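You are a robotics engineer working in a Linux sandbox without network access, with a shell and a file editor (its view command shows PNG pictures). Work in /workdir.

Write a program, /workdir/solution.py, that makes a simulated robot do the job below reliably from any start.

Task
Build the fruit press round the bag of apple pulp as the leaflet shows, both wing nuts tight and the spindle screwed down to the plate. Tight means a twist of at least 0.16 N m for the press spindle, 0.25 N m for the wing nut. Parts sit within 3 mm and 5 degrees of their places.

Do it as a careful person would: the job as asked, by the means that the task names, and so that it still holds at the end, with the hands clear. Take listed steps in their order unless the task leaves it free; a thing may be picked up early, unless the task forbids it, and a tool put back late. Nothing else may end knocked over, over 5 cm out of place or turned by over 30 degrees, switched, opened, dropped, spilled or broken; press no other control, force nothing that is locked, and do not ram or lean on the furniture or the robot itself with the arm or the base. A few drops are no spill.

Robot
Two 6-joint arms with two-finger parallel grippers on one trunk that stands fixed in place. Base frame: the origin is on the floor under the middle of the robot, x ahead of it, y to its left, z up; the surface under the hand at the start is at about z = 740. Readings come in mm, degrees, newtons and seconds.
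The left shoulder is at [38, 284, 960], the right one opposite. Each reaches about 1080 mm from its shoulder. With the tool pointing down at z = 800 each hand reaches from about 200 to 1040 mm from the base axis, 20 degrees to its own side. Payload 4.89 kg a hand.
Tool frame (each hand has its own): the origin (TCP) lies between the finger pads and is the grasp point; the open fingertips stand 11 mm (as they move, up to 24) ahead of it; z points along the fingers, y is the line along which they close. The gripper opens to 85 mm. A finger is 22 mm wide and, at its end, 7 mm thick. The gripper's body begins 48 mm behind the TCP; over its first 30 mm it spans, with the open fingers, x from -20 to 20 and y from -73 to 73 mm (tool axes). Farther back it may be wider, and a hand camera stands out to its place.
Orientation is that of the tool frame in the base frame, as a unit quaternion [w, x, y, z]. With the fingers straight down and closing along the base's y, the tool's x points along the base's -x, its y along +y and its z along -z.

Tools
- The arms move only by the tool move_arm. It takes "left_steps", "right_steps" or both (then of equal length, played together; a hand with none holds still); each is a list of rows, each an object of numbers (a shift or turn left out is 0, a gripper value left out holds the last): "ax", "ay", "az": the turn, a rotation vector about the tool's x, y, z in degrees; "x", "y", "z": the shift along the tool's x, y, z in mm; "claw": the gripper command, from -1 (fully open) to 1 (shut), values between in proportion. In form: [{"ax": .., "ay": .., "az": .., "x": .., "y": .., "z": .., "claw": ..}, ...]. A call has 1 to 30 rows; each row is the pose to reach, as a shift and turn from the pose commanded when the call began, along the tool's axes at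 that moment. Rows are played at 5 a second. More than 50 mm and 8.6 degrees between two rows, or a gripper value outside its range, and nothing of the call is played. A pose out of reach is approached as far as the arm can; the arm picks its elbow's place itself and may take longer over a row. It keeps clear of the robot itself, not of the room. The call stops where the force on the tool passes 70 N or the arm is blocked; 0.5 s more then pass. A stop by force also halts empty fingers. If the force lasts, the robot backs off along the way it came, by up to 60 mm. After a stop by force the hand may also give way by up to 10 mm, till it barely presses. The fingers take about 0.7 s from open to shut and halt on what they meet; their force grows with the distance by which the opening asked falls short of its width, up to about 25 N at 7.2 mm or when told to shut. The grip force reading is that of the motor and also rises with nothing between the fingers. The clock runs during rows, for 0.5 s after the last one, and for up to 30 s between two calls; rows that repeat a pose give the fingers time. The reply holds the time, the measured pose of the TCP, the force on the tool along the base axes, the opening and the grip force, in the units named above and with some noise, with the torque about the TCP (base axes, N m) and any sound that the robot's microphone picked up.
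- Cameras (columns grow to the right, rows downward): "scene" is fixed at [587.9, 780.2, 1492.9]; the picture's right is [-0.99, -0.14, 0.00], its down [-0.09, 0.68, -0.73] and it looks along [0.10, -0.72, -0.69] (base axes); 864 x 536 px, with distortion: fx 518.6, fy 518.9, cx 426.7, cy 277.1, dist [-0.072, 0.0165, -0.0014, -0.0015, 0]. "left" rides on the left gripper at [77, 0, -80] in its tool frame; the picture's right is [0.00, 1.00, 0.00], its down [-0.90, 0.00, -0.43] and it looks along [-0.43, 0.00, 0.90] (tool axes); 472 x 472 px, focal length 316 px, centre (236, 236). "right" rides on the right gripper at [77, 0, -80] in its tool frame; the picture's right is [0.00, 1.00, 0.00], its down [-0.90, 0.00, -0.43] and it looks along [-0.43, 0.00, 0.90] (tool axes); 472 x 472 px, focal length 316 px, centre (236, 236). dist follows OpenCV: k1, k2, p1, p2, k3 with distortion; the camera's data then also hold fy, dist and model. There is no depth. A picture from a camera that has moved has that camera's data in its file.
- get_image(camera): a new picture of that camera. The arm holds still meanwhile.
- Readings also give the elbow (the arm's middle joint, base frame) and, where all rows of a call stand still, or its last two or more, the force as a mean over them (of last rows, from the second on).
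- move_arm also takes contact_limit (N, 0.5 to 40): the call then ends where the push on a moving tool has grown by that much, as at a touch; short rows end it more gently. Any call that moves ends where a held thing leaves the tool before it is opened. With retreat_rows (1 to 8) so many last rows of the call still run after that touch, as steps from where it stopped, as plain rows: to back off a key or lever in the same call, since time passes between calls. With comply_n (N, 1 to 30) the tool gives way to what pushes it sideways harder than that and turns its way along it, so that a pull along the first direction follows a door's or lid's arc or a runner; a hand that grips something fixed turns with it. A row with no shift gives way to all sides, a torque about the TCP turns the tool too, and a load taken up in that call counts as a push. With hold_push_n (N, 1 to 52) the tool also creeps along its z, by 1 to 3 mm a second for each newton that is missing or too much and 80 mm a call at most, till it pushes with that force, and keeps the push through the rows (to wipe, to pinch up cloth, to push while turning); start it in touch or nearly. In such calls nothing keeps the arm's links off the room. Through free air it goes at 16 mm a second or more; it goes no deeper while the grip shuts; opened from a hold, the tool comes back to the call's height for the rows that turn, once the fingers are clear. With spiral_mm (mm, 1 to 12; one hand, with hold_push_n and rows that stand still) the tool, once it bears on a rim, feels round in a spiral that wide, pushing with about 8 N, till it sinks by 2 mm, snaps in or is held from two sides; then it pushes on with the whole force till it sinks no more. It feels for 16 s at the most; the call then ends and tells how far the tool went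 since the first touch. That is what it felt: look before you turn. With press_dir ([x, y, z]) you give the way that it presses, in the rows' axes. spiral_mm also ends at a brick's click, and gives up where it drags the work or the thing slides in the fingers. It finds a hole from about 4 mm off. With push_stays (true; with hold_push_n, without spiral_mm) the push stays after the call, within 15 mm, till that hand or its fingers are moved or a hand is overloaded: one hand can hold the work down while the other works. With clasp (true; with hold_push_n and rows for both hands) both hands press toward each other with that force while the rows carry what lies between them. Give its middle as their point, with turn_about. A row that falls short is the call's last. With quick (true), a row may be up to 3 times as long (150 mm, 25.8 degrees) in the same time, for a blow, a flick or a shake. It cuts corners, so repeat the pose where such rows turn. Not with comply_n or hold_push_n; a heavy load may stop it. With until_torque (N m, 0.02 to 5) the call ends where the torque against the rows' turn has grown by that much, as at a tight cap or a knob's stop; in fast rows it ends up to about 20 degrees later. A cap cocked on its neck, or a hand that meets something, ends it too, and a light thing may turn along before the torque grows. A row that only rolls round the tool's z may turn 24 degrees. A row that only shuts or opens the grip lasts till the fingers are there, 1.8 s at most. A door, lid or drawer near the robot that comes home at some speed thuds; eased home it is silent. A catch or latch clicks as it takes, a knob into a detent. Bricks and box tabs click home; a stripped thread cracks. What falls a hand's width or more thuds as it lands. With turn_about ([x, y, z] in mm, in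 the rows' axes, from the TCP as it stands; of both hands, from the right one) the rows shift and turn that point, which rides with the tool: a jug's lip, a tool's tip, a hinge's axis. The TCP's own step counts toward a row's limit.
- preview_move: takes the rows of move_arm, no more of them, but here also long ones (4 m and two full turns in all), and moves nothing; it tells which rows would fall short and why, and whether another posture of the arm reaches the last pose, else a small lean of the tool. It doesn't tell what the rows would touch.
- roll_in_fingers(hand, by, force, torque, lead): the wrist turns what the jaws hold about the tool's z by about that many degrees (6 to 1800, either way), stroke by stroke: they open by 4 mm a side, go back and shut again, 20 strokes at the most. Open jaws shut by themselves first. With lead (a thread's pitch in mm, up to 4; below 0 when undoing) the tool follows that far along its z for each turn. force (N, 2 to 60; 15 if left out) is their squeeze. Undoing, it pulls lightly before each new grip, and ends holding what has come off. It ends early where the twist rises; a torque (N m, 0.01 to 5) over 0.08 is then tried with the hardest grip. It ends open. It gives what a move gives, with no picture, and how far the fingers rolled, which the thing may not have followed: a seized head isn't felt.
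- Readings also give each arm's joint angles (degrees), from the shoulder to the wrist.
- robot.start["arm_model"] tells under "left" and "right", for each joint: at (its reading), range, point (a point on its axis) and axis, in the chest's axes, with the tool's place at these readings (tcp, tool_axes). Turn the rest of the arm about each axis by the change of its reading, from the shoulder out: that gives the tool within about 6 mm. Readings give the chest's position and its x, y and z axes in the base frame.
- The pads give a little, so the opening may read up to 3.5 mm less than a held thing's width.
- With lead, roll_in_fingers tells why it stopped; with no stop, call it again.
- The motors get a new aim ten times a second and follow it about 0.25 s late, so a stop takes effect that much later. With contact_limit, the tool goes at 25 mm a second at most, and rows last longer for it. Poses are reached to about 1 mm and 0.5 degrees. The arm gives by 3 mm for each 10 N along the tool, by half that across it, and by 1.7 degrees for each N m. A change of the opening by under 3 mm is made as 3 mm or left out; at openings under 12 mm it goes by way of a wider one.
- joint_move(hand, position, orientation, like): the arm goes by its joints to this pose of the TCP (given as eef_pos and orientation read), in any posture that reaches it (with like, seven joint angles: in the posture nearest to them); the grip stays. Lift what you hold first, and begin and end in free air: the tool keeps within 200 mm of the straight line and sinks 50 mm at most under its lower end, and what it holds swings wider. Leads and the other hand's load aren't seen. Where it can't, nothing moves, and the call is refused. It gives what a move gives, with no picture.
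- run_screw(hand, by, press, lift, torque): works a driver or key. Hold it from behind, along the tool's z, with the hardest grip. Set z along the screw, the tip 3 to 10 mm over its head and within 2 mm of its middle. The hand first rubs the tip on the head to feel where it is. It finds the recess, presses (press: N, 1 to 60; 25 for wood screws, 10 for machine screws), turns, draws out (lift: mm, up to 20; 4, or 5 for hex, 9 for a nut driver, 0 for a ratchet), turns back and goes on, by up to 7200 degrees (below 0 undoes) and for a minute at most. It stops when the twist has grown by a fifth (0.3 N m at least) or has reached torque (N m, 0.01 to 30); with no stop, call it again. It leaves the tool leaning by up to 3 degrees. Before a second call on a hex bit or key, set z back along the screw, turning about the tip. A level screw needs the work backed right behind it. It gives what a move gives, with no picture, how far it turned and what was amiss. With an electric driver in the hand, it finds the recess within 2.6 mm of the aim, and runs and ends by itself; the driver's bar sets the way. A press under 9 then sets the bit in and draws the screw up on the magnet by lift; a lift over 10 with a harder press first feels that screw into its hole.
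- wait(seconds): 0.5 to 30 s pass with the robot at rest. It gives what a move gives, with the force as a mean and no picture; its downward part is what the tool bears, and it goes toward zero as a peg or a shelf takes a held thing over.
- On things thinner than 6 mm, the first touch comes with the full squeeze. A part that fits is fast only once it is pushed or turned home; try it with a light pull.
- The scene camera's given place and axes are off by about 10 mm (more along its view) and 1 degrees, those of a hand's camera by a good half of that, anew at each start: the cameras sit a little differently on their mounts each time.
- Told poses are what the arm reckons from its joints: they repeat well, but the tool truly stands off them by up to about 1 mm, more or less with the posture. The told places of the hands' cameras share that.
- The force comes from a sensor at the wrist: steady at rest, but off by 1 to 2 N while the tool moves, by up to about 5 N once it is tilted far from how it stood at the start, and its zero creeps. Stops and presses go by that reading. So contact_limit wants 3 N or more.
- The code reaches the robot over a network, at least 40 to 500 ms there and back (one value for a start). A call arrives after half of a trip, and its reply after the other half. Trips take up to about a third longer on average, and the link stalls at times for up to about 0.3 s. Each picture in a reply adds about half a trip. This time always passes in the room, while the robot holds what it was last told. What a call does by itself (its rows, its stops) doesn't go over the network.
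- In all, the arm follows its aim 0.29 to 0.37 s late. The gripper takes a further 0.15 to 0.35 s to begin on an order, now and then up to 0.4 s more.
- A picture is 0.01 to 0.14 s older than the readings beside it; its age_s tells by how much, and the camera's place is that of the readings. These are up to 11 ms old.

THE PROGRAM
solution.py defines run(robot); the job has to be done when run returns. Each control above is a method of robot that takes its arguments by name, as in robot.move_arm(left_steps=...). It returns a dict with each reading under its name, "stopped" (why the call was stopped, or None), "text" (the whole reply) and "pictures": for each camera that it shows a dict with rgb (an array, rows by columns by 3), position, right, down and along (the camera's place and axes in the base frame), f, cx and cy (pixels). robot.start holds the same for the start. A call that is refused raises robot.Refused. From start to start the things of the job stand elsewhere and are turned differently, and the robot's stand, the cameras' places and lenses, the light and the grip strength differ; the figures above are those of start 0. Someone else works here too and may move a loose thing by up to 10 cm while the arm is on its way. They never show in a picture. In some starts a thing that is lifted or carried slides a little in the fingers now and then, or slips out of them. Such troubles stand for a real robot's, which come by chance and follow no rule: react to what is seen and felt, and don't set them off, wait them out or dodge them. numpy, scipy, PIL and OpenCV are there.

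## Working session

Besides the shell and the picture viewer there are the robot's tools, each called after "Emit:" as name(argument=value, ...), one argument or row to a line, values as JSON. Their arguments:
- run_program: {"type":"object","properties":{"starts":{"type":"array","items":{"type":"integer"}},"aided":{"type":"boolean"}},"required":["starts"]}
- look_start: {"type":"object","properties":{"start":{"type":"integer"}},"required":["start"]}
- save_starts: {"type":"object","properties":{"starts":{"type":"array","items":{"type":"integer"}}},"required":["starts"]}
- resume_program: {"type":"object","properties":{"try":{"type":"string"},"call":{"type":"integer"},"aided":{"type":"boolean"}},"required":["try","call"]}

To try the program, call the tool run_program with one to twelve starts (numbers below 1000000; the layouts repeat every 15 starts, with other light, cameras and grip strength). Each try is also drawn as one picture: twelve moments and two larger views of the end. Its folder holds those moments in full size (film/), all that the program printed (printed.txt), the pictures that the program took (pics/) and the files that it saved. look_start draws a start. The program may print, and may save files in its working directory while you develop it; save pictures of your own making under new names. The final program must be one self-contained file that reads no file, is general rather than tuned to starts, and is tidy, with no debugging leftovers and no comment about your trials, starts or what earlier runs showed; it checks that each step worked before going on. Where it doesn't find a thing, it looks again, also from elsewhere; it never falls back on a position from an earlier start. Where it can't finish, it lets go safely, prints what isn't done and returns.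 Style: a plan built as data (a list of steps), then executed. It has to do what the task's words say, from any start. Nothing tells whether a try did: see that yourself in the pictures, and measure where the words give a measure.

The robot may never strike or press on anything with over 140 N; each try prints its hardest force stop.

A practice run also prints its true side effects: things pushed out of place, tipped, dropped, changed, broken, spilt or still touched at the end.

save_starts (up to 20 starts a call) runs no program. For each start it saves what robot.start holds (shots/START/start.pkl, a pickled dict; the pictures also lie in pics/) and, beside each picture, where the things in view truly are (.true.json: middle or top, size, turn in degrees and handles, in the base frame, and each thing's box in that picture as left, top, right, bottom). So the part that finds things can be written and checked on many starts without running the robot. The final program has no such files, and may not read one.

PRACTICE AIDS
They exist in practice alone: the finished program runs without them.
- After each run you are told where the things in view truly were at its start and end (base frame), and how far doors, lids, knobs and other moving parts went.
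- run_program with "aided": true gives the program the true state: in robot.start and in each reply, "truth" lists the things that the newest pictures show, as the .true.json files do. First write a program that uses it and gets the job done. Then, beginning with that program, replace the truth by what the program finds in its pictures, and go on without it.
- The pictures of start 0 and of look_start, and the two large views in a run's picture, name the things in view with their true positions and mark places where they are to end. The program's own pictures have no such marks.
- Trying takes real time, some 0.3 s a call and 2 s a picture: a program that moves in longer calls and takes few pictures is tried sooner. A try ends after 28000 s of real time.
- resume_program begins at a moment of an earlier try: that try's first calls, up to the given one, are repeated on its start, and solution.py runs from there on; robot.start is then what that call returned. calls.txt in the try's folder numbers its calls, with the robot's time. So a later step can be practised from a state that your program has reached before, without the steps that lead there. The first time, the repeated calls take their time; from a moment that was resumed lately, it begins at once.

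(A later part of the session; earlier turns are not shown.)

View /tmp/a.png

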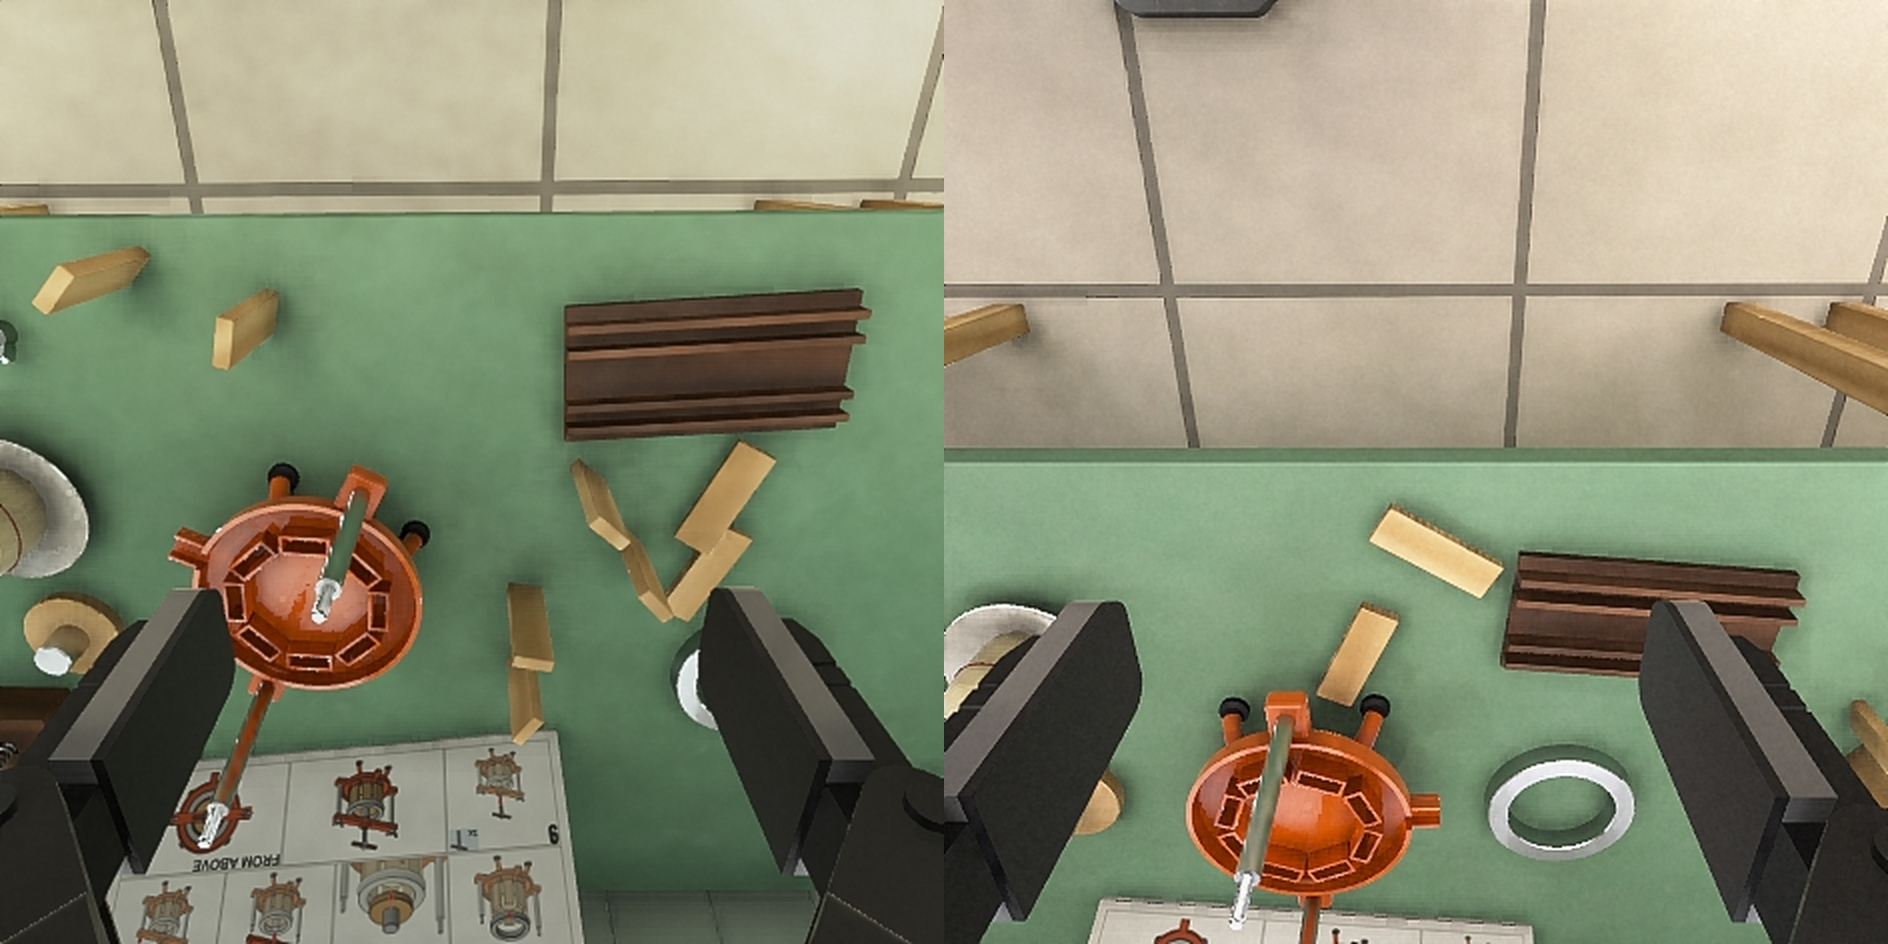

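```bash
mkdir -p /workdir/dev && cd /workdir && cat > dev/lib0.py <<'E'
import numpy as np, time, pickle, os, sys
from scipy.spatial.transform import Rotation as Rot
def qR(q): return Rot.from_quat([q[1],q[2],q[3],q[0]]).as_matrix()
def Rq(R):
    q=Rot.from_matrix(R).as_quat(); return [float(q[3]),float(q[0]),float(q[1]),float(q[2])]
def rv(v): return Rot.from_rotvec(np.radians(v)).as_matrix()
DOWN=np.diag([-1.,1,-1])
def tool(yaw=0,tilt=0,tdir=None):
    if tdir is None: tdir=yaw
    a=np.radians(tdir)
    return rv(np.array([np.sin(a),-np.cos(a),0])*tilt)@rv([0,0,yaw])@DOWN
class Rob:
    def __init__(s,robot):
        s.r=robot; s.last=robot.start; s.n=0; s.log=[]
    def pose(s,h): return np.array(s.last[h+'_eef_pos']),qR(s.last[h+'_orientation'])
    def call(s,name,**k):
        t=time.time()
        s.last=getattr(s.r,name)(**k)
        if s.last.get('stopped'): print('STOP',name,s.last['stopped'])
        return s.last
    def rows(s,h,p,R,step=40,astep=7.5,claw=None):
        p0,R0=s.pose(h)
        d=R0.T@(np.array(p)-p0); w=np.degrees(Rot.from_matrix(R0.T@R).as_rotvec())
        n=max(1,int(np.ceil(max(np.linalg.norm(d)/step,np.linalg.norm(w)/astep))))
        out=[]
        for i in range(1,n+1):
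            r=dict(zip(['x','y','z','ax','ay','az'],[float(v) for v in np.r_[d,w]*i/n]))
            if claw is not None: r['claw']=claw
            out.append(r)
        return out
    def go(s,h,p,R=None,step=40,astep=7.5,claw=None,**k):
        if R is None: R=s.pose(h)[1]
        while True:
            rows=s.rows(h,p,R,step,astep,claw)
            s.call('move_arm',**{h+'_steps':rows[:30]},**k)
            if len(rows)<=30 or s.last.get('stopped'): break
        p1,R1=s.pose(h)
        print('go',h,np.round(p),'err',np.round(p1-p,1),round(np.degrees(Rot.from_matrix(R1.T@R).magnitude()),2),'F',s.last[h+'_force'],'J',s.last[h+'_joint angles'],'t',s.last['t'],list(s.last.get('pictures',{})))
        return s.last
    def grip(s,h,w,n=1):
        c=float(np.clip(1-2*w/85,-1,1))
        s.call('move_arm',**{h+'_steps':[{'claw':c}]*n})
        print('grip',h,w,s.last[h+'_opening'],s.last[h+'_grasp_force'])
    def shot(s,h,name):
        r=s.call('get_image',camera=h)
        d=dict(r['pictures'][h]); d['reply']={k:v for k,v in r.items() if k!='pictures'}
        pickle.dump(d,open(name+'.pkl','wb'))
        return d
    def view(s,h,target,dist,yaw=0,tilt=0,name=None,up=0):
        R=tool(yaw,tilt)
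        along=R@np.array([-0.43,0,0.9025]); down=R@np.array([-0.9025,0,-0.43])
        d=along-up*down; d/=np.linalg.norm(d)
        cam=np.array(target)-d*dist
        s.go(h,cam-R@np.array([77,0,-80.]),R)
        if name: return s.shot(h,name)
E
cat > dev/e1.py <<'E'
def run(robot):
    print(os.getcwd(),os.listdir('.'),os.path.exists('/workdir/dev'),sys.version)
    import cv2,scipy; print(cv2.__version__,scipy.__version__,np.__version__)
    b=Rob(robot)
    r=b.go('left',[600,200,1080]); print(r['text']); print(r.keys())
    b.view('left',[1130,20,860],380,-10,25,'leaf0',0.1)
    b.view('left',[1130,100,900],230,-10,25,'leaf1',0.1)
    b.view('left',[1130,-60,900],240,-15,28,'leaf2',0.1)
    b.go('left',[760,100,1050],tool(0))
    b.view('left',[783,2,800],300,-30,-10,'pan0',0.2)
    b.view('left',[783,2,800],270,-90,-10,'pan1',0.2)
    b.view('left',[783,2,800],260,-90,15,'pan2',0.2)
    b.go('left',[760,250,1050],tool(0))
    b.view('left',[879,360,748],200,0,0,'hoop0',0.2)
    b.view('left',[879,360,748],200,0,30,'hoop1',0.2)
    b.go('left',[600,400,1050],tool(0))
    b.view('right',[807,-190,778],200,0,0,'bag0',0.2)
    b.view('right',[807,-190,778],180,0,35,'bag1',0.2)
    b.view('right',[921,-323,800],190,0,0,'sp0',0.2)
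    b.view('right',[921,-323,800],170,0,35,'sp1',0.2)
    b.go('right',[880,-219,950],tool(0,20))
    b.view('right',[920,-219,750],150,0,0,'nut0',0.1)
    b.view('right',[1007,-170,760],160,0,25,'plate0',0.1)
    b.go('right',[800,-300,950],tool(0,0))
    b.view('right',[673,-303,750],200,0,0,'beam0',0.2)
    b.view('right',[673,-303,750],180,0,35,'beam1',0.2)
    print(b.last['text'])
E
cat dev/lib0.py dev/e1.py > solution.py
```

```text
(no output)
```

Emit:
run_program(
  starts=[0],
  aided=true,
)

```text
start 0: the program crashed; ended at 5 s after 3 calls; force stops 0; side effects: none; picture: runs/003_start0/film.png
truly, at the start (base frame, mm): press pan middle [783.0, 2.0, 834.0], turned -178.0 degrees; stave middle [831.0, 481.0, 786.0], turned 10.0 degrees; stave middle [647.0, 142.0, 786.0], turned -74.0 degrees; stave middle [641.0, 382.0, 786.0], turned 175.0 degrees; stave middle [751.0, 185.0, 786.0], turned -105.0 degrees; stave middle [635.0, 237.0, 786.0], turned 90.0 degrees; stave middle [709.0, 173.0, 786.0], turned 84.0 degrees; stave middle [694.0, 128.0, 786.0], turned 7.0 degrees; stave middle [915.0, 207.0, 786.0], turned 39.0 degrees; muslin pulp bag middle [807.0, -190.0, 778.0], turned 6.0 degrees; steel hoop middle [879.0, 360.0, 748.0], turned -180.0 degrees; pressing plate middle [1007.0, -170.0, 762.0], turned -87.0 degrees; cross beam middle [673.0, -303.0, 751.0], turned 106.0 degrees; wing nut middle [920.0, -219.0, 750.0], turned -73.0 degrees; wing nut middle [942.0, -5.0, 750.0], turned 121.0 degrees; press spindle middle [921.0, -323.0, 794.0], turned -105.0 degrees
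truly, at the end (base frame, mm): press pan middle [783.0, 2.0, 834.0], turned -178.0 degrees; stave middle [831.0, 481.0, 786.0], turned 10.0 degrees; stave middle [647.0, 142.0, 786.0], turned -74.0 degrees; stave middle [641.0, 382.0, 786.0], turned 175.0 degrees; stave middle [751.0, 185.0, 786.0], turned -105.0 degrees; stave middle [635.0, 237.0, 786.0], turned 90.0 degrees; stave middle [709.0, 173.0, 786.0], turned 84.0 degrees; stave middle [694.0, 128.0, 786.0], turned 7.0 degrees; stave middle [915.0, 207.0, 786.0], turned 39.0 degrees; muslin pulp bag middle [807.0, -190.0, 778.0], turned 6.0 degrees; steel hoop middle [879.0, 360.0, 748.0], turned -180.0 degrees; pressing plate middle [1007.0, -170.0, 762.0], turned -87.0 degrees; cross beam middle [673.0, -303.0, 751.0], turned 106.0 degrees; wing nut middle [920.0, -219.0, 750.0], turned -73.0 degrees; wing nut middle [942.0, -5.0, 750.0], turned 121.0 degrees; press spindle middle [921.0, -323.0, 794.0], turned -105.0 degrees
/workdir/runs/003_start0 ['.link', 'solution.py', 'printed.txt', 'pics'] True 3.13.15 (main, Aug  5 2026, 12:25:43) [GCC 15.3.0]
4.12.0 1.16.1 2.3.5
go left [ 600  200 1080] err [-0.3 -0.5  0.1] 0.11 F [0.0, -0.1, 0.1] J [8.9, 10.8, 0.0, 87.3, 98.0, 90.0, 8.9] t 1.4 []
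t: 1.4
left_eef_pos: [599.7, 199.5, 1080.1]
left_orientation: [-0.001, 0.0, 1.0, 0.0]
left_force: [0.0, -0.1, 0.1]
left_wrist_torque: [0.01, 0.0, 0.01]
left_opening: 85.2
left_grasp_force: 0.1
left_joint angles: [8.9, 10.8, 0.0, 87.3, 98.0, 90.0, 8.9]
left_elbow: [137.9, 400.9, 1376.9]
right_eef_pos: [639.7, -332.6, 1103.9]
right_orientation: [0.0, 0.0, 1.0, -0.001]
right_force: [-0.3, 0.4, 0.2]
right_wrist_torque: [-0.04, -0.04, 0.0]
right_opening: 85.2
right_grasp_force: 0.0
right_joint angles: [-4.6, 10.9, 0.0, 83.7, 94.6, 90.1, -4.6]
right_elbow: [141.3, -419.0, 1376.9]
left joints allow a turn about the tool's z of: [180.0, -160.0]
chest position: [0.0, -0.0, 960.0]
chest axes: [[1.0, -0.0001, 0.0001], [0.0001, 1.0, 0.0001], [-0.0001, -0.0001, 1.0]]
dict_keys(['stopped', 'text', 't', 'left_eef_pos', 'left_orientation', 'left_force', 'left_wrist_torque', 'left_opening', 'left_grasp_force', 'left_joint angles', 'left_elbow', 'right_eef_pos', 'right_orientation', 'right_force', 'right_wrist_torque', 'right_opening', 'right_grasp_force', 'right_joint angles', 'right_elbow', "left joints allow a turn about the tool's z of", 'chest position', 'chest axes', 'truth', 'pictures'])
go left [ 968.   48. 1090.] err [-27.6  12.3  -1.1] 1.55 F [1.0, -0.5, 0.4] J [14.5, 64.8, 0.0, 6.0, 94.3, 91.8, 4.9] t 4.4 []
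Traceback (most recent call last):
  File "solution.py", line 62, in run
    b.view('left',[1130,100,900],230,-10,25,'leaf1',0.1)
    ~~~~~~^^^^^^^^^^^^^^^^^^^^^^^^^^^^^^^^^^^^^^^^^^^^^^
  File "solution.py", line 54, in view
    s.go(h,cam-R@np.array([77,0,-80.]),R)
    ~~~~^^^^^^^^^^^^^^^^^^^^^^^^^^^^^^^^^
  File "solution.py", line 34, in go
    rows=s.rows(h,p,R,step,astep,claw)
  File "solution.py", line 22, in rows
    p0,R0=s.pose(h)
          ~~~~~~^^^
  File "solution.py", line 15, in pose
    def pose(s,h): return np.array(s.last[h+'_eef_pos']),qR(s.last[h+'_orientation'])
                                   ~~~~~~^^^^^^^^^^^^^^
KeyError: 'left_eef_pos'
```

```bash
cd /workdir && python3 - <<'E'
s=open('dev/lib0.py').read()
s=s.replace("""        r=s.call('get_image',camera=h)
        d=dict(r['pictures'][h]); d['reply']={k:v for k,v in r.items() if k!='pictures'}
""","""        r=s.r.get_image(camera=h)
        d=dict(r['pictures'][h]); d['reply']={k:v for k,v in s.last.items() if k!='pictures'}; d['truth']=r.get('truth')
""")
s+='''
def ik(h,p,R):
    """joints q1,q2,q4,q5,q6,q7 and stretch (mm from shoulder to wrist 1)"""
    p=np.array(p,float); R=np.array(R)
    if h=='right':
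        M=np.diag([1,-1,1.]); p=M@p; R=M@R@M
    z=R[:,2]; W=p-242*z-np.array([60,420,960.])
    rho=np.hypot(W[0],W[1]); th=np.arctan2(W[1],W[0])+np.arcsin(min(1,134/rho))
    r=np.array([np.cos(th),np.sin(th),0]); n=np.array([-r[1],r[0],0])
    a=np.cross(z,n); a/=np.linalg.norm(a)
    W1=W-100*a; u,v=W1@r,W1[2]; L=np.hypot(u,v)
    q4=np.arccos(np.clip((L*L-425**2-392**2)/(2*425*392),-1,1))
    q2=np.arctan2(u,v)-np.arctan2(392*np.sin(q4),425+392*np.cos(q4))
    pitch=np.arctan2(-a[2],a@r)
    q6=np.arccos(np.clip(-z@n,-1,1))
    q7=np.arctan2(-R[:,0]@np.cross(a,z),-R[:,0]@a)
    return np.degrees([-th,q2,q4,q2+q4-pitch,q6,q7]),L
'''
open('dev/lib0.py','w').write(s)
E
python3 - <<'E'
import sys; sys.path.insert(0,'/workdir/dev')
from lib0 import *
print(ik('left',[519.1, 211.9, 1086.8],tool(0)))
print(ik('right',[639.8, -332.5, 1103.8],tool(0)))
print(ik('left',np.array([968,48,1090])+[-27.6,12.3,-1.1],tool(-10,25)))
for z in (760,800,850,900,930,980,1020):
    o=[]
    for tilt in (0,10,20,30,45,60):
        for d in range(1100,500,-2):
            az=np.degrees(np.arcsin(134/d))
            if ik('left',[60+d*np.cos(np.radians(az)),420-134,z],tool(0,tilt))[1]<812: break
        o.append(d)
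    print(z,o)
E
```

```text
(array([ 8.96685562, -0.27325018, 98.51528366, 98.24203347, 90.        ,
        8.96685562]), np.float64(533.808018951551))
(array([-4.62835391, 10.86667376, 83.7540239 , 94.62069766, 90.        ,
       -4.62835391]), np.float64(608.7201170832569))
(array([ 14.62489942,  60.65553771,  14.89673268, 100.48077261,
        91.95282316,   4.19320735]), np.float64(810.1175191678666))
760 [920, 960, 996, 1026, 1056, 1062]
800 [916, 958, 996, 1028, 1060, 1070]
850 [910, 954, 992, 1026, 1062, 1076]
900 [900, 944, 986, 1022, 1060, 1078]
930 [892, 938, 980, 1018, 1058, 1078]
980 [878, 924, 968, 1008, 1052, 1078]
1020 [864, 912, 956, 998, 1046, 1074]
```

```bash
cd /workdir && cat > dev/e1.py <<'E'
def run(robot):
    b=Rob(robot)
    b.go('left',[960,60,1060],tool(-10,45)); b.shot('left','leaf0')
    b.go('left',[1020,150,1010],tool(-5,50)); b.shot('left','leaf1')
    b.go('left',[1000,0,1010],tool(-15,50)); b.shot('left','leaf2')
    b.go('left',[760,100,1050],tool(0))
    b.view('left',[783,2,800],300,-30,-10,'pan0',0.2)
    b.view('left',[783,2,800],270,-90,-10,'pan1',0.2)
    b.view('left',[783,2,800],260,-90,15,'pan2',0.2)
    b.go('left',[760,250,1050],tool(0))
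    b.view('left',[879,360,748],200,0,0,'hoop0',0.2)
    b.view('left',[879,360,748],200,0,30,'hoop1',0.2)
    b.go('left',[600,400,1050],tool(0))
    b.view('right',[807,-190,778],200,0,0,'bag0',0.2)
    b.view('right',[807,-190,778],180,0,35,'bag1',0.2)
    b.view('right',[921,-323,800],190,0,0,'sp0',0.2)
    b.view('right',[921,-323,800],170,0,35,'sp1',0.2)
    b.go('right',[880,-219,950],tool(0,20))
    b.view('right',[920,-219,750],150,0,0,'nut0',0.1)
    b.go('right',[880,-219,900],tool(0,20))
    b.view('right',[1007,-170,760],170,0,25,'plate0',0.1)
    b.go('right',[800,-300,950],tool(0,0))
    b.view('right',[673,-303,750],200,0,0,'beam0',0.2)
    b.view('right',[673,-303,750],180,0,35,'beam1',0.2)
    print(b.last['text'])
E
cat dev/lib0.py dev/e1.py > solution.py
```

```text
(no output)
```

Emit:
run_program(
  starts=[0],
  aided=true,
)

```text
start 0: the program ran to its end; ended at 55 s after 38 calls; force stops 0; side effects: none; picture: runs/004_start0/film.png
truly, at the start (base frame, mm): press pan middle [783.0, 2.0, 834.0], turned -178.0 degrees; stave middle [831.0, 481.0, 786.0], turned 10.0 degrees; stave middle [647.0, 142.0, 786.0], turned -74.0 degrees; stave middle [641.0, 382.0, 786.0], turned 175.0 degrees; stave middle [751.0, 185.0, 786.0], turned -105.0 degrees; stave middle [635.0, 237.0, 786.0], turned 90.0 degrees; stave middle [709.0, 173.0, 786.0], turned 84.0 degrees; stave middle [694.0, 128.0, 786.0], turned 7.0 degrees; stave middle [915.0, 207.0, 786.0], turned 39.0 degrees; muslin pulp bag middle [807.0, -190.0, 778.0], turned 6.0 degrees; steel hoop middle [879.0, 360.0, 748.0], turned -180.0 degrees; pressing plate middle [1007.0, -170.0, 762.0], turned -87.0 degrees; cross beam middle [673.0, -303.0,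 751.0], turned 106.0 degrees; wing nut middle [920.0, -219.0, 750.0], turned -73.0 degrees; wing nut middle [942.0, -5.0, 750.0], turned 121.0 degrees; press spindle middle [921.0, -323.0, 794.0], turned -105.0 degrees
truly, at the end (base frame, mm): press pan middle [783.0, 2.0, 834.0], turned -178.0 degrees; stave middle [831.0, 481.0, 786.0], turned 10.0 degrees; stave middle [647.0, 142.0, 786.0], turned -74.0 degrees; stave middle [641.0, 382.0, 786.0], turned 175.0 degrees; stave middle [751.0, 185.0, 786.0], turned -105.0 degrees; stave middle [635.0, 237.0, 786.0], turned 90.0 degrees; stave middle [709.0, 173.0, 786.0], turned 84.0 degrees; stave middle [694.0, 128.0, 786.0], turned 7.0 degrees; stave middle [915.0, 207.0, 786.0], turned 39.0 degrees; muslin pulp bag middle [807.0, -190.0, 778.0], turned 6.0 degrees; steel hoop middle [879.0, 360.0, 748.0], turned -180.0 degrees; pressing plate middle [1007.0, -170.0, 762.0], turned -87.0 degrees; cross beam middle [673.0, -303.0, 751.0], turned 106.0 degrees; wing nut middle [920.0, -219.0, 750.0], turned -73.0 degrees; wing nut middle [942.0, -5.0, 750.0], turned 121.0 degrees; press spindle middle [921.0, -323.0, 794.0], turned -105.0 degrees
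0.8  1.6] 0.32 F [-0.1, -0.1, 0.1] J [-5.0, 57.3, 0.0, 45.1, 102.2, 90.0, -5.2] t 23.6 []
go left [846. 360. 861.] err [-0.5  0.1 -1.3] 0.68 F [1.4, -1.3, 0.3] J [-6.3, 40.7, 0.0, 92.0, 163.1, 87.1, -5.3] t 26.0 []
go left [ 600  400 1050] err [0.8 0.4 0.5] 0.38 F [-0.3, 0.0, -0.4] J [-12.3, 5.8, 0.0, 97.4, 103.1, 89.8, -12.4] t 28.9 []
go right [ 835. -190.  892.] err [0.7 1.3 0.7] 0.16 F [0.0, 0.1, 0.4] J [7.1, 49.0, 0.0, 56.3, 105.2, 90.1, 7.1] t 31.8 []
go right [ 780. -190.  874.] err [-0.7 -1.   0.3] 0.6 F [-0.3, 1.1, -2.0] J [9.0, 37.1, 0.0, 99.5, 171.7, 94.8, 7.5] t 34.1 []
go right [ 952. -323.  904.] err [-0.3 -0.3 -0.5] 0.34 F [-0.3, 0.3, 0.3] J [-2.4, 69.0, 0.0, 16.0, 84.8, 90.2, -2.4] t 36.7 []
go right [ 901. -323.  890.] err [0.3 0.1 0. ] 0.31 F [1.1, 1.4, -1.8] J [-3.0, 44.6, 0.0, 81.6, 161.4, 88.5, -2.5] t 39.1 []
go right [ 880 -219  950] err [ 0.2 -0.1  0. ] 0.38 F [-0.1, 0.8, -1.4] J [5.2, 42.8, 0.0, 66.1, 128.6, 91.8, 5.0] t 41.2 []
go right [ 946. -219.  811.] err [-0.5  0.5  0.9] 0.43 F [0.2, 0.5, 1.2] J [4.4, 73.2, 0.0, 21.1, 94.6, 90.1, 4.2] t 42.9 []
go right [ 880 -219  900] err [ 1.9 -0.1 -0.9] 0.57 F [-0.2, 1.1, -0.5] J [5.0, 45.8, 0.0, 68.8, 134.2, 91.4, 5.1] t 45.6 []
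go right [ 991. -170.  841.] err [-0.8 -0.3  1.3] 0.21 F [-0.3, 0.6, -1.7] J [7.9, 65.9, 0.0, 41.1, 132.0, 93.3, 7.1] t 48.2 []
go right [ 800 -300  950] err [0.  0.5 0.7] 0.28 F [-0.5, 0.2, -0.1] J [-1.0, 37.7, 0.0, 67.7, 105.5, 90.2, -1.1] t 50.9 []
go right [ 701. -303.  864.] err [ 0.1 -0.1  0.4] 0.32 F [-0.3, -0.4, 0.5] J [-1.4, 30.3, 0.0, 94.0, 124.3, 90.2, -1.6] t 52.5 []
go right [ 646. -303.  846.] err [-0.7  0.2 -0.1] 0.27 F [0.2, 1.6, -2.0] J [-2.2, 26.5, 0.0, 127.8, 189.1, 88.7, -1.5] t 54.9 []
t: 54.9
left_eef_pos: [600.6, 400.7, 1050.4]
left_orientation: [-0.003, 0.001, 1.0, -0.002]
left_force: [0.1, -0.2, -0.2]
left_wrist_torque: [0.03, 0.01, 0.02]
left_opening: 85.2
left_grasp_force: 0.0
left_joint angles: [-12.3, 6.0, 0.0, 97.2, 102.8, 89.9, -12.5]
left_elbow: [104.9, 423.0, 1382.9]
right_eef_pos: [645.1, -302.8, 846.2]
right_orientation: [0.3, 0.002, 0.954, 0.001]
right_force: [0.2, 1.6, -2.0]
right_wrist_torque: [-0.18, -0.11, -0.12]
right_opening: 85.2
right_grasp_force: 0.2
right_joint angles: [-2.2, 26.5, 0.0, 127.8, 189.1, 88.7, -1.5]
right_elbow: [249.9, -420.1, 1340.1]
right joints allow a turn about the tool's z of: [170.0, -170.0]
chest position: [0.1, -0.0, 960.0]
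chest axes: [[1.0, -0.0001, 0.0], [0.0001, 1.0, 0.0], [0.0, 0.0, 1.0]]
```

```bash
cd /workdir; ls runs/*_start0 runs/004*/pics | head -60
```

```text
runs/003_start0:
calls.txt
film
film.png
leaf0.pkl
pics
printed.txt
solution.py

runs/004_start0:
bag0.pkl
bag1.pkl
beam0.pkl
beam1.pkl
calls.txt
film
film.png
hoop0.pkl
hoop1.pkl
leaf0.pkl
leaf1.pkl
leaf2.pkl
nut0.pkl
pan0.pkl
pan1.pkl
pan2.pkl
pics
plate0.pkl
printed.txt
solution.py
sp0.pkl
sp1.pkl

runs/004_start0/pics:
000_left.json
000_left.png
000_right.json
000_right.png
000_scene.json
000_scene.png
002_left.json
002_left.png
005_left.json
005_left.png
007_left.json
007_left.png
011_left.json
011_left.png
013_left.json
013_left.png
016_left.json
016_left.png
020_left.json
020_left.png
022_left.json
022_left.png
026_right.json
026_right.png
029_right.json
029_right.png
```

```bash
cd /workdir; cat > dev/mont.py <<'E'
import sys,pickle,cv2,numpy as np
# usage: mont.py out scale cols files... (file[:x0,y0,x1,y1])
out,scale,cols=sys.argv[1],float(sys.argv[2]),int(sys.argv[3])
ims=[]
for f in sys.argv[4:]:
    crop=None
    if ':' in f: f,c=f.split(':'); crop=[int(v) for v in c.split(',')]
    im=pickle.load(open(f,'rb'))['rgb'][...,::-1] if f.endswith('.pkl') else cv2.imread(f)
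    if crop: im=im[crop[1]:crop[3],crop[0]:crop[2]]
    im=cv2.resize(np.ascontiguousarray(im),None,fx=scale,fy=scale,interpolation=cv2.INTER_CUBIC if scale>1 else cv2.INTER_AREA)
    cv2.putText(im,f.split('/')[-1][:-4],(3,13),0,0.45,(255,0,255),1)
    ims.append(im)
h=max(i.shape[0] for i in ims); w=max(i.shape[1] for i in ims)
rows=(len(ims)+cols-1)//cols
W=np.zeros((rows*h,cols*w,3),np.uint8)
for k,i in enumerate(ims): W[k//cols*h:k//cols*h+i.shape[0],k%cols*w:k%cols*w+i.shape[1]]=i
cv2.imwrite(out,W)
E
R=runs/004_start0; python3 dev/mont.py /tmp/a.png 1.3 3 $R/leaf0.pkl $R/leaf1.pkl $R/leaf2.pkl;  python3 dev/mont.py /tmp/b.png 1.3 3 $R/pan0.pkl $R/pan1.pkl $R/pan2.pkl
```

```text
(no output)
```

View /tmp/a.png

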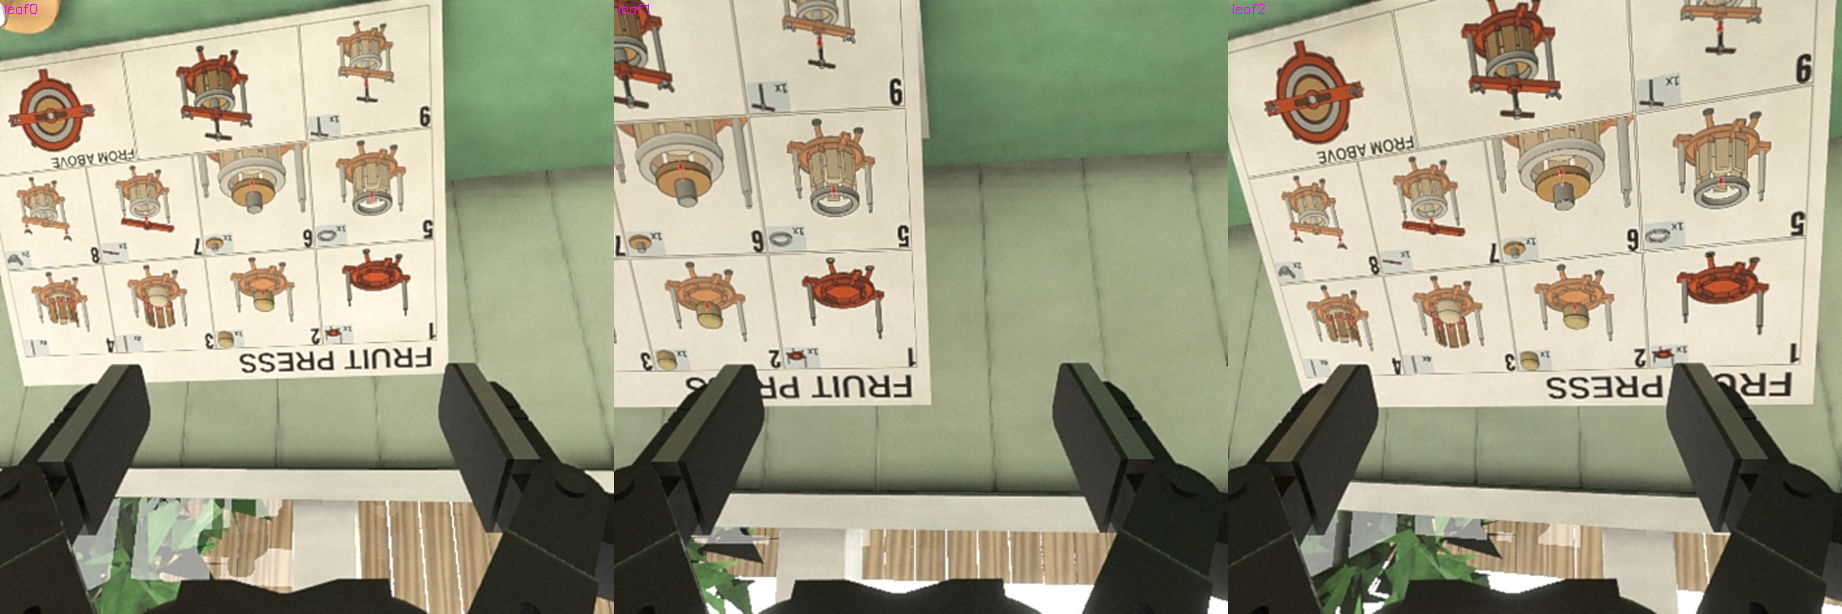

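View /tmp/b.png

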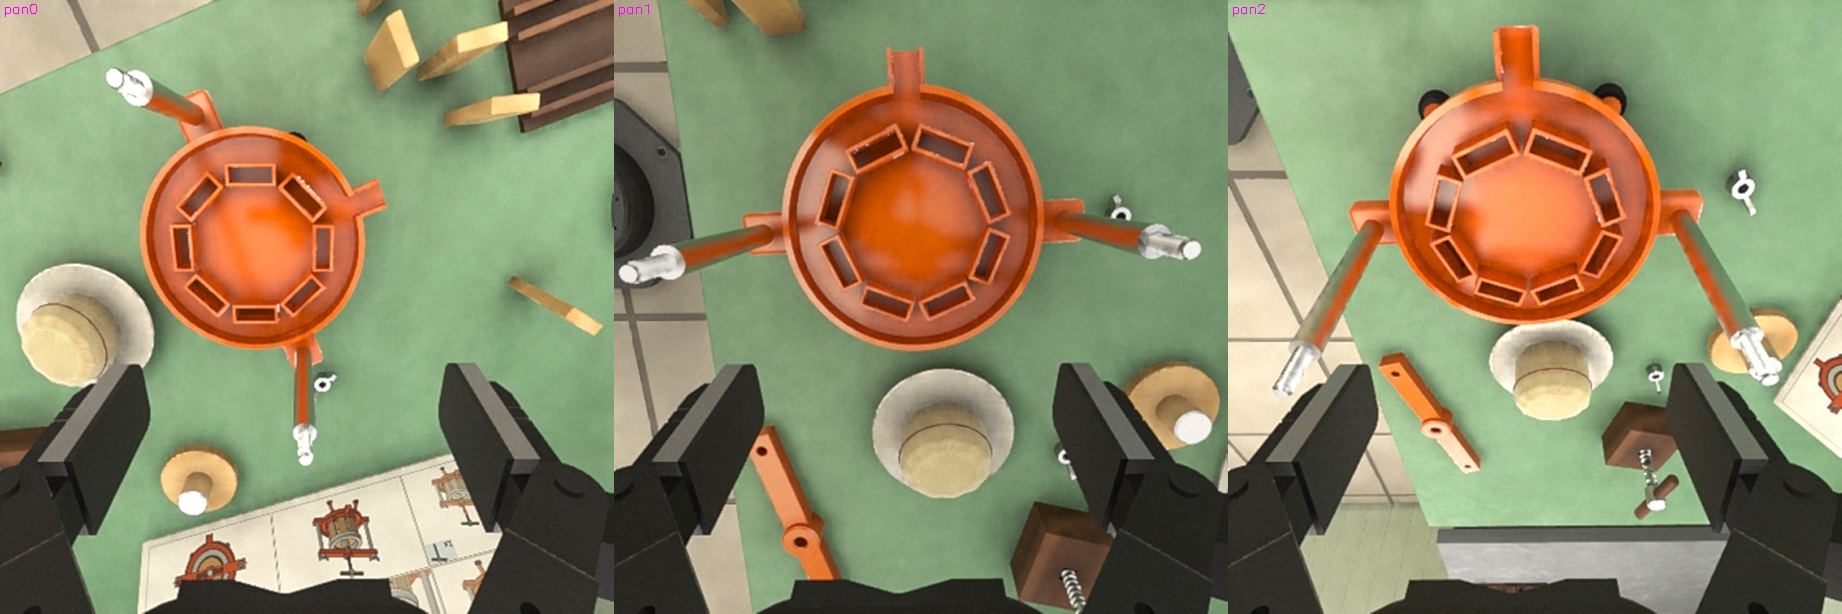

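```bash
cd /workdir; R=runs/004_start0; python3 - <<'E'
import pickle,cv2,numpy as np
im=pickle.load(open('/workdir/runs/004_start0/leaf2.pkl','rb'))['rgb'][:320,:,::-1]
im=cv2.resize(np.ascontiguousarray(im[::-1,::-1]),None,fx=3.2,fy=3.2,interpolation=cv2.INTER_CUBIC)
cv2.imwrite('/tmp/a.png',im)
E
python3 dev/mont.py /tmp/b.png 1.25 4 $R/{hoop0,hoop1,bag0,bag1,sp0,sp1,nut0,plate0,beam0,beam1}.pkl:60,20,412,372
```

```text
(no output)
```

View /tmp/a.png

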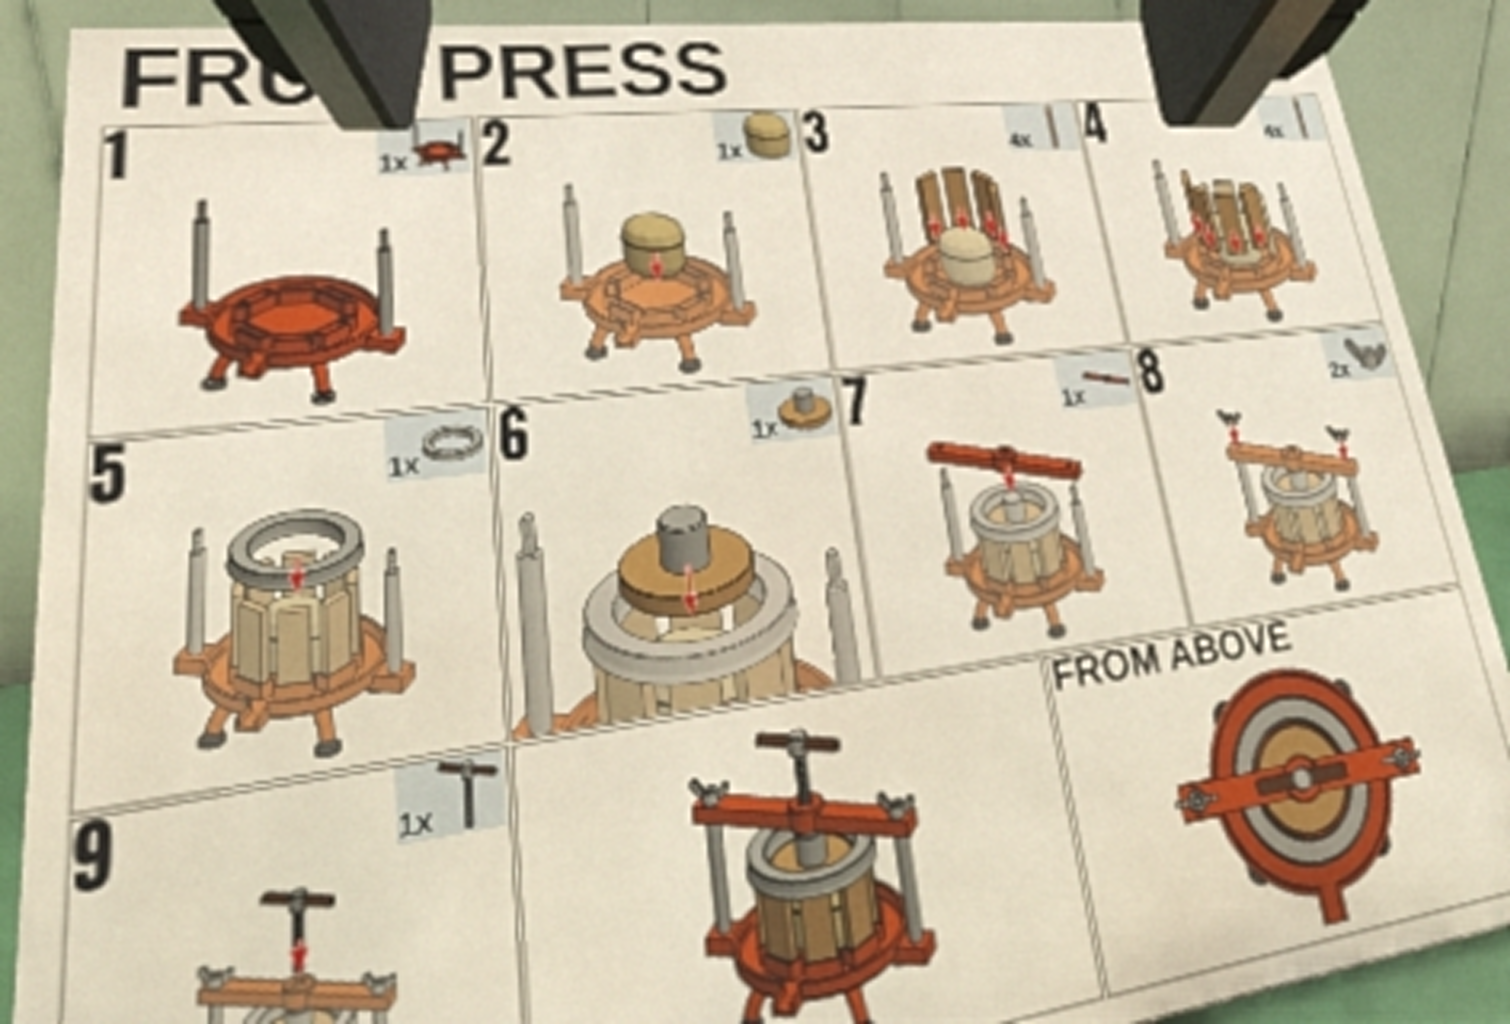

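View /tmp/b.png

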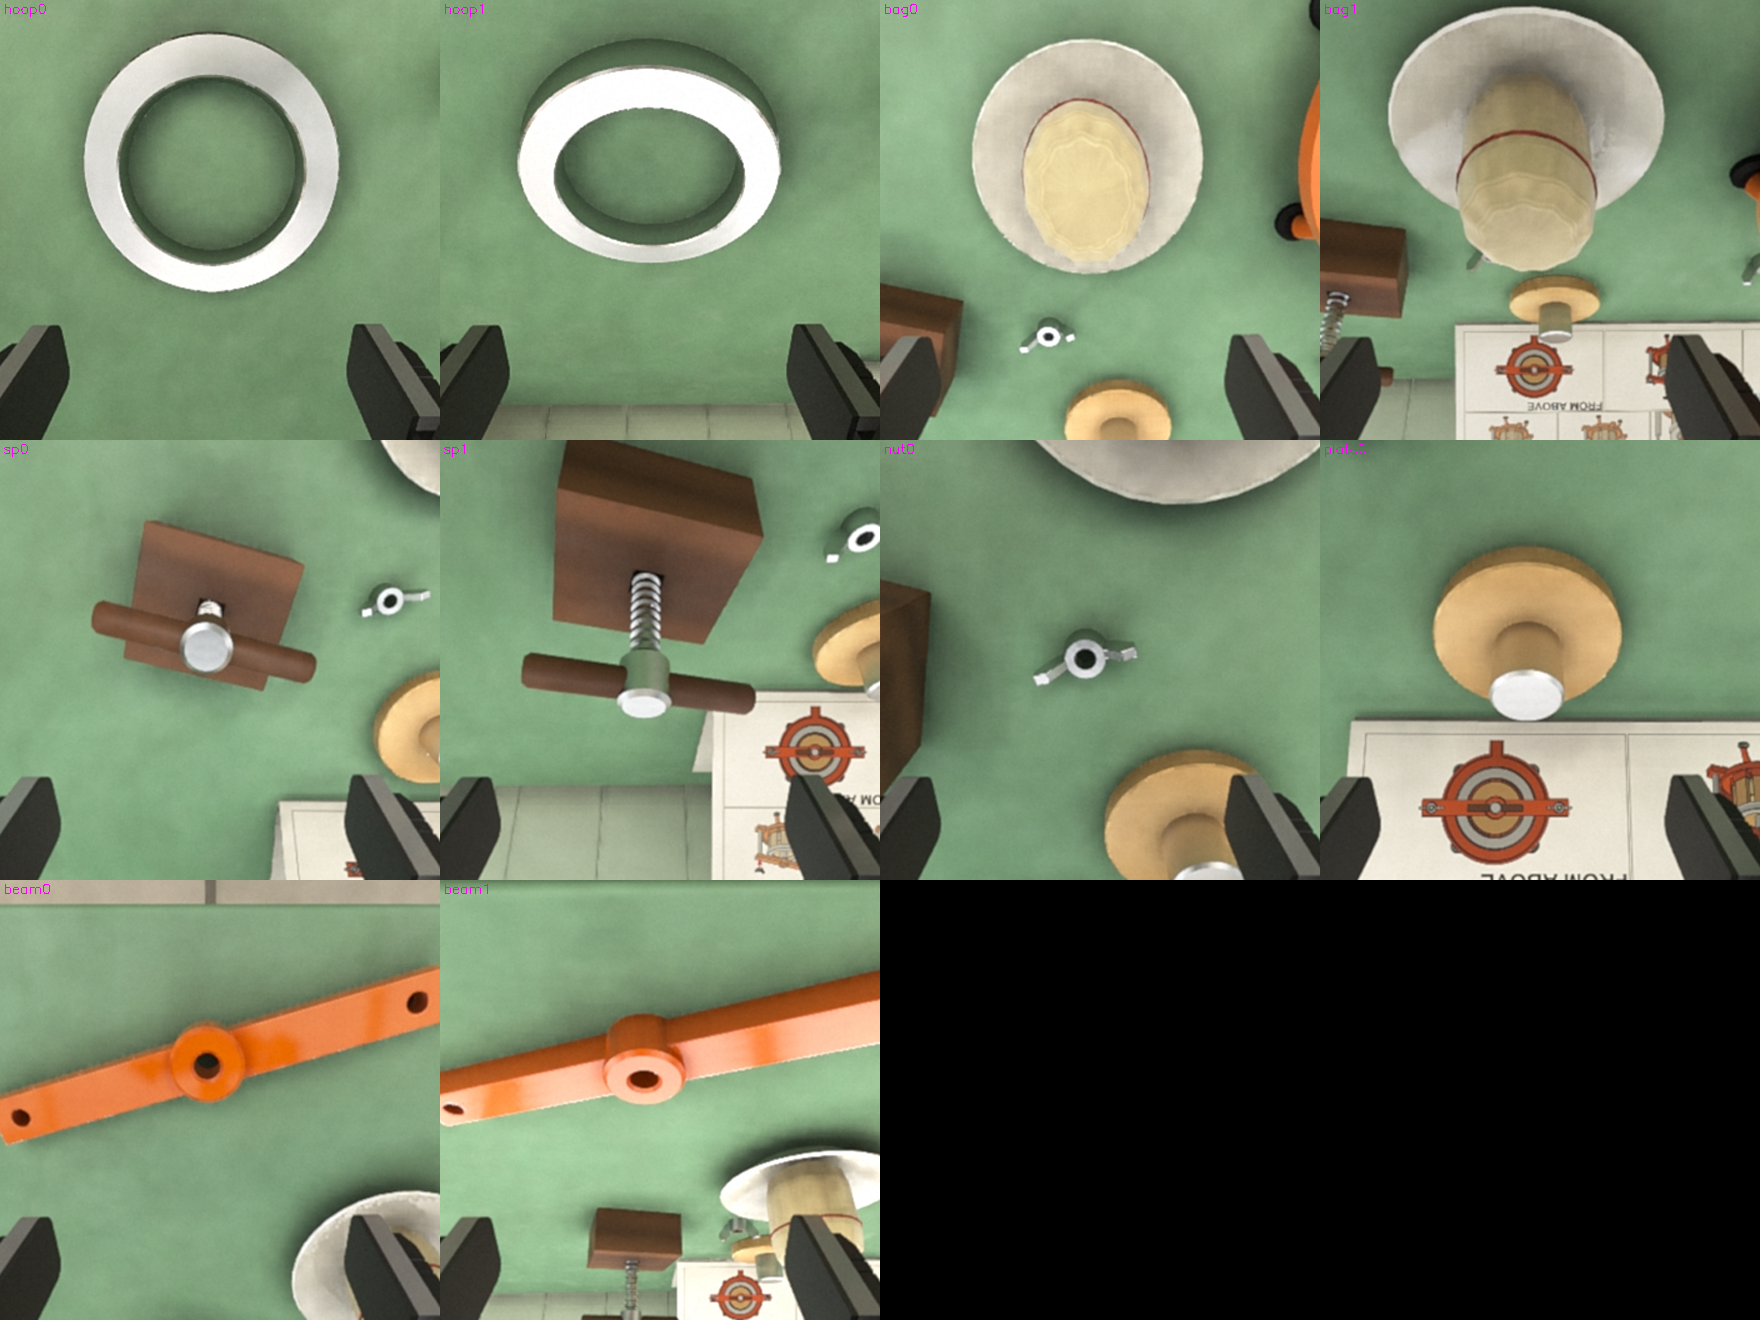

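```bash
cd /workdir; cat > dev/geo.py <<'E'
import pickle,cv2,numpy as np
def load(f): return pickle.load(open(f,'rb'))
def proj(c,P):
    d=np.asarray(P,float)-c['position']; z=d@c['along']
    return np.stack([c['cx']+c['f']*(d@c['right'])/z,c['cy']+c['f']*(d@c['down'])/z],-1)
def ortho(c,ctr,z,half,res,yaw=0):
    g=np.arange(-half,half,res); u,v=np.meshgrid(g,-g); a=np.radians(yaw)
    P=np.stack([ctr[0]+u*np.cos(a)-v*np.sin(a),ctr[1]+u*np.sin(a)+v*np.cos(a),0*u+z],-1)
    m=(proj(c,P)-0.5).astype(np.float32)
    return cv2.remap(c['rgb'],m[...,0],m[...,1],cv2.INTER_CUBIC)
def ray(c,u,v):
    d=c['along']+c['right']*(u-c['cx'])/c['f']+c['down']*(v-c['cy'])/c['f']; return d/np.linalg.norm(d)
def tri(obs):
    A=np.zeros((3,3));b=np.zeros(3)
    for c,u,v in obs:
        d=ray(c,u,v); M=np.eye(3)-np.outer(d,d); A+=M; b+=M@c['position']
    return np.linalg.solve(A,b)
E
python3 - <<'E'
import sys; sys.path.insert(0,'/workdir/dev')
from geo import *
c=[load(f'/workdir/runs/004_start0/pan{i}.pkl') for i in range(3)]
def P(k,x,y): return (c[k],(x-614*k)/1.3,y/1.3)
print('post near',tri([P(0,114,77),P(1,629,272),P(2,1281,390)]))
print('post far',tri([P(0,305,458),P(1,1191,249),P(2,1770,378)]))
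print('ctr sockets',tri([P(0,253,247),P(1,913,231),P(2,1527,224)]))
print('spout tip',tri([P(0,383,192),P(1,905,48),P(2,1515,28)]))
E
```

```text
post near [676.15669634 -10.46031457 918.99230694]
post far [880.01497625  -2.32622364 919.07057615]
ctr sockets [778.31223062  -7.99743912 782.43094425]
spout tip [773.67815514 101.36504155 786.70860681]
```

```bash
cd /workdir && cat > dev/e2.py <<'E'
def tr(b,name):
    r=b.r.get_image(camera='scene')
    for t in r['truth']:
        if name in t['name']: print('  TRUTH',t['name'],t['centre'],t['yaw'],t['tilt'])
def touch(b,h,p,z1,name,lim=4):
    b.go(h,p); b.go(h,[p[0],p[1],z1],step=4,contact_limit=lim)
    r=b.call('wait',seconds=0.5)
    print('TOUCH',name,r[h+'_eef_pos'],r[h+'_force']); b.go(h,p)
def run(robot):
    b=Rob(robot); h='left'
    b.go(h,[800,290,1000],tool(0),claw=1)
    touch(b,h,[820,270,790],750,'table closed')
    b.grip(h,30,3); touch(b,h,[820,270,790],750,'table 30')
    b.grip(h,60,3); touch(b,h,[820,270,790],740,'table 60')
    b.go(h,[820,270,1000],claw=1)
    b.go(h,[783,-8,1000],tool(0))
    touch(b,h,[783,-8,850],780,'floor')
    b.go(h,[783,-8,1000],tool(0))
    b.go(h,[681,-11,1000],tool(0))
    touch(b,h,[681,-11,970],930,'post')
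    b.grip(h,50,3)
    b.go(h,[681,-11,905]); b.grip(h,0,4); print(b.last['text'])
    tr(b,'pan')
    for i in range(3):
        p,R=b.pose(h); b.go(h,p+[-8,0,0],step=2,contact_limit=15); print(b.call('wait',seconds=0.5)['left_force']); tr(b,'pan')
    p,R=b.pose(h); b.go(h,p+[0,0,8],step=2,contact_limit=15); print(b.call('wait',seconds=0.5)['left_force'],b.last['left_wrist_torque']); tr(b,'pan')
    b.go(h,p,step=2,contact_limit=15)
    b.grip(h,50,3)
    b.go(h,[681,-11,1000])
E
cat dev/lib0.py dev/e2.py > solution.py
```

```text
(no output)
```

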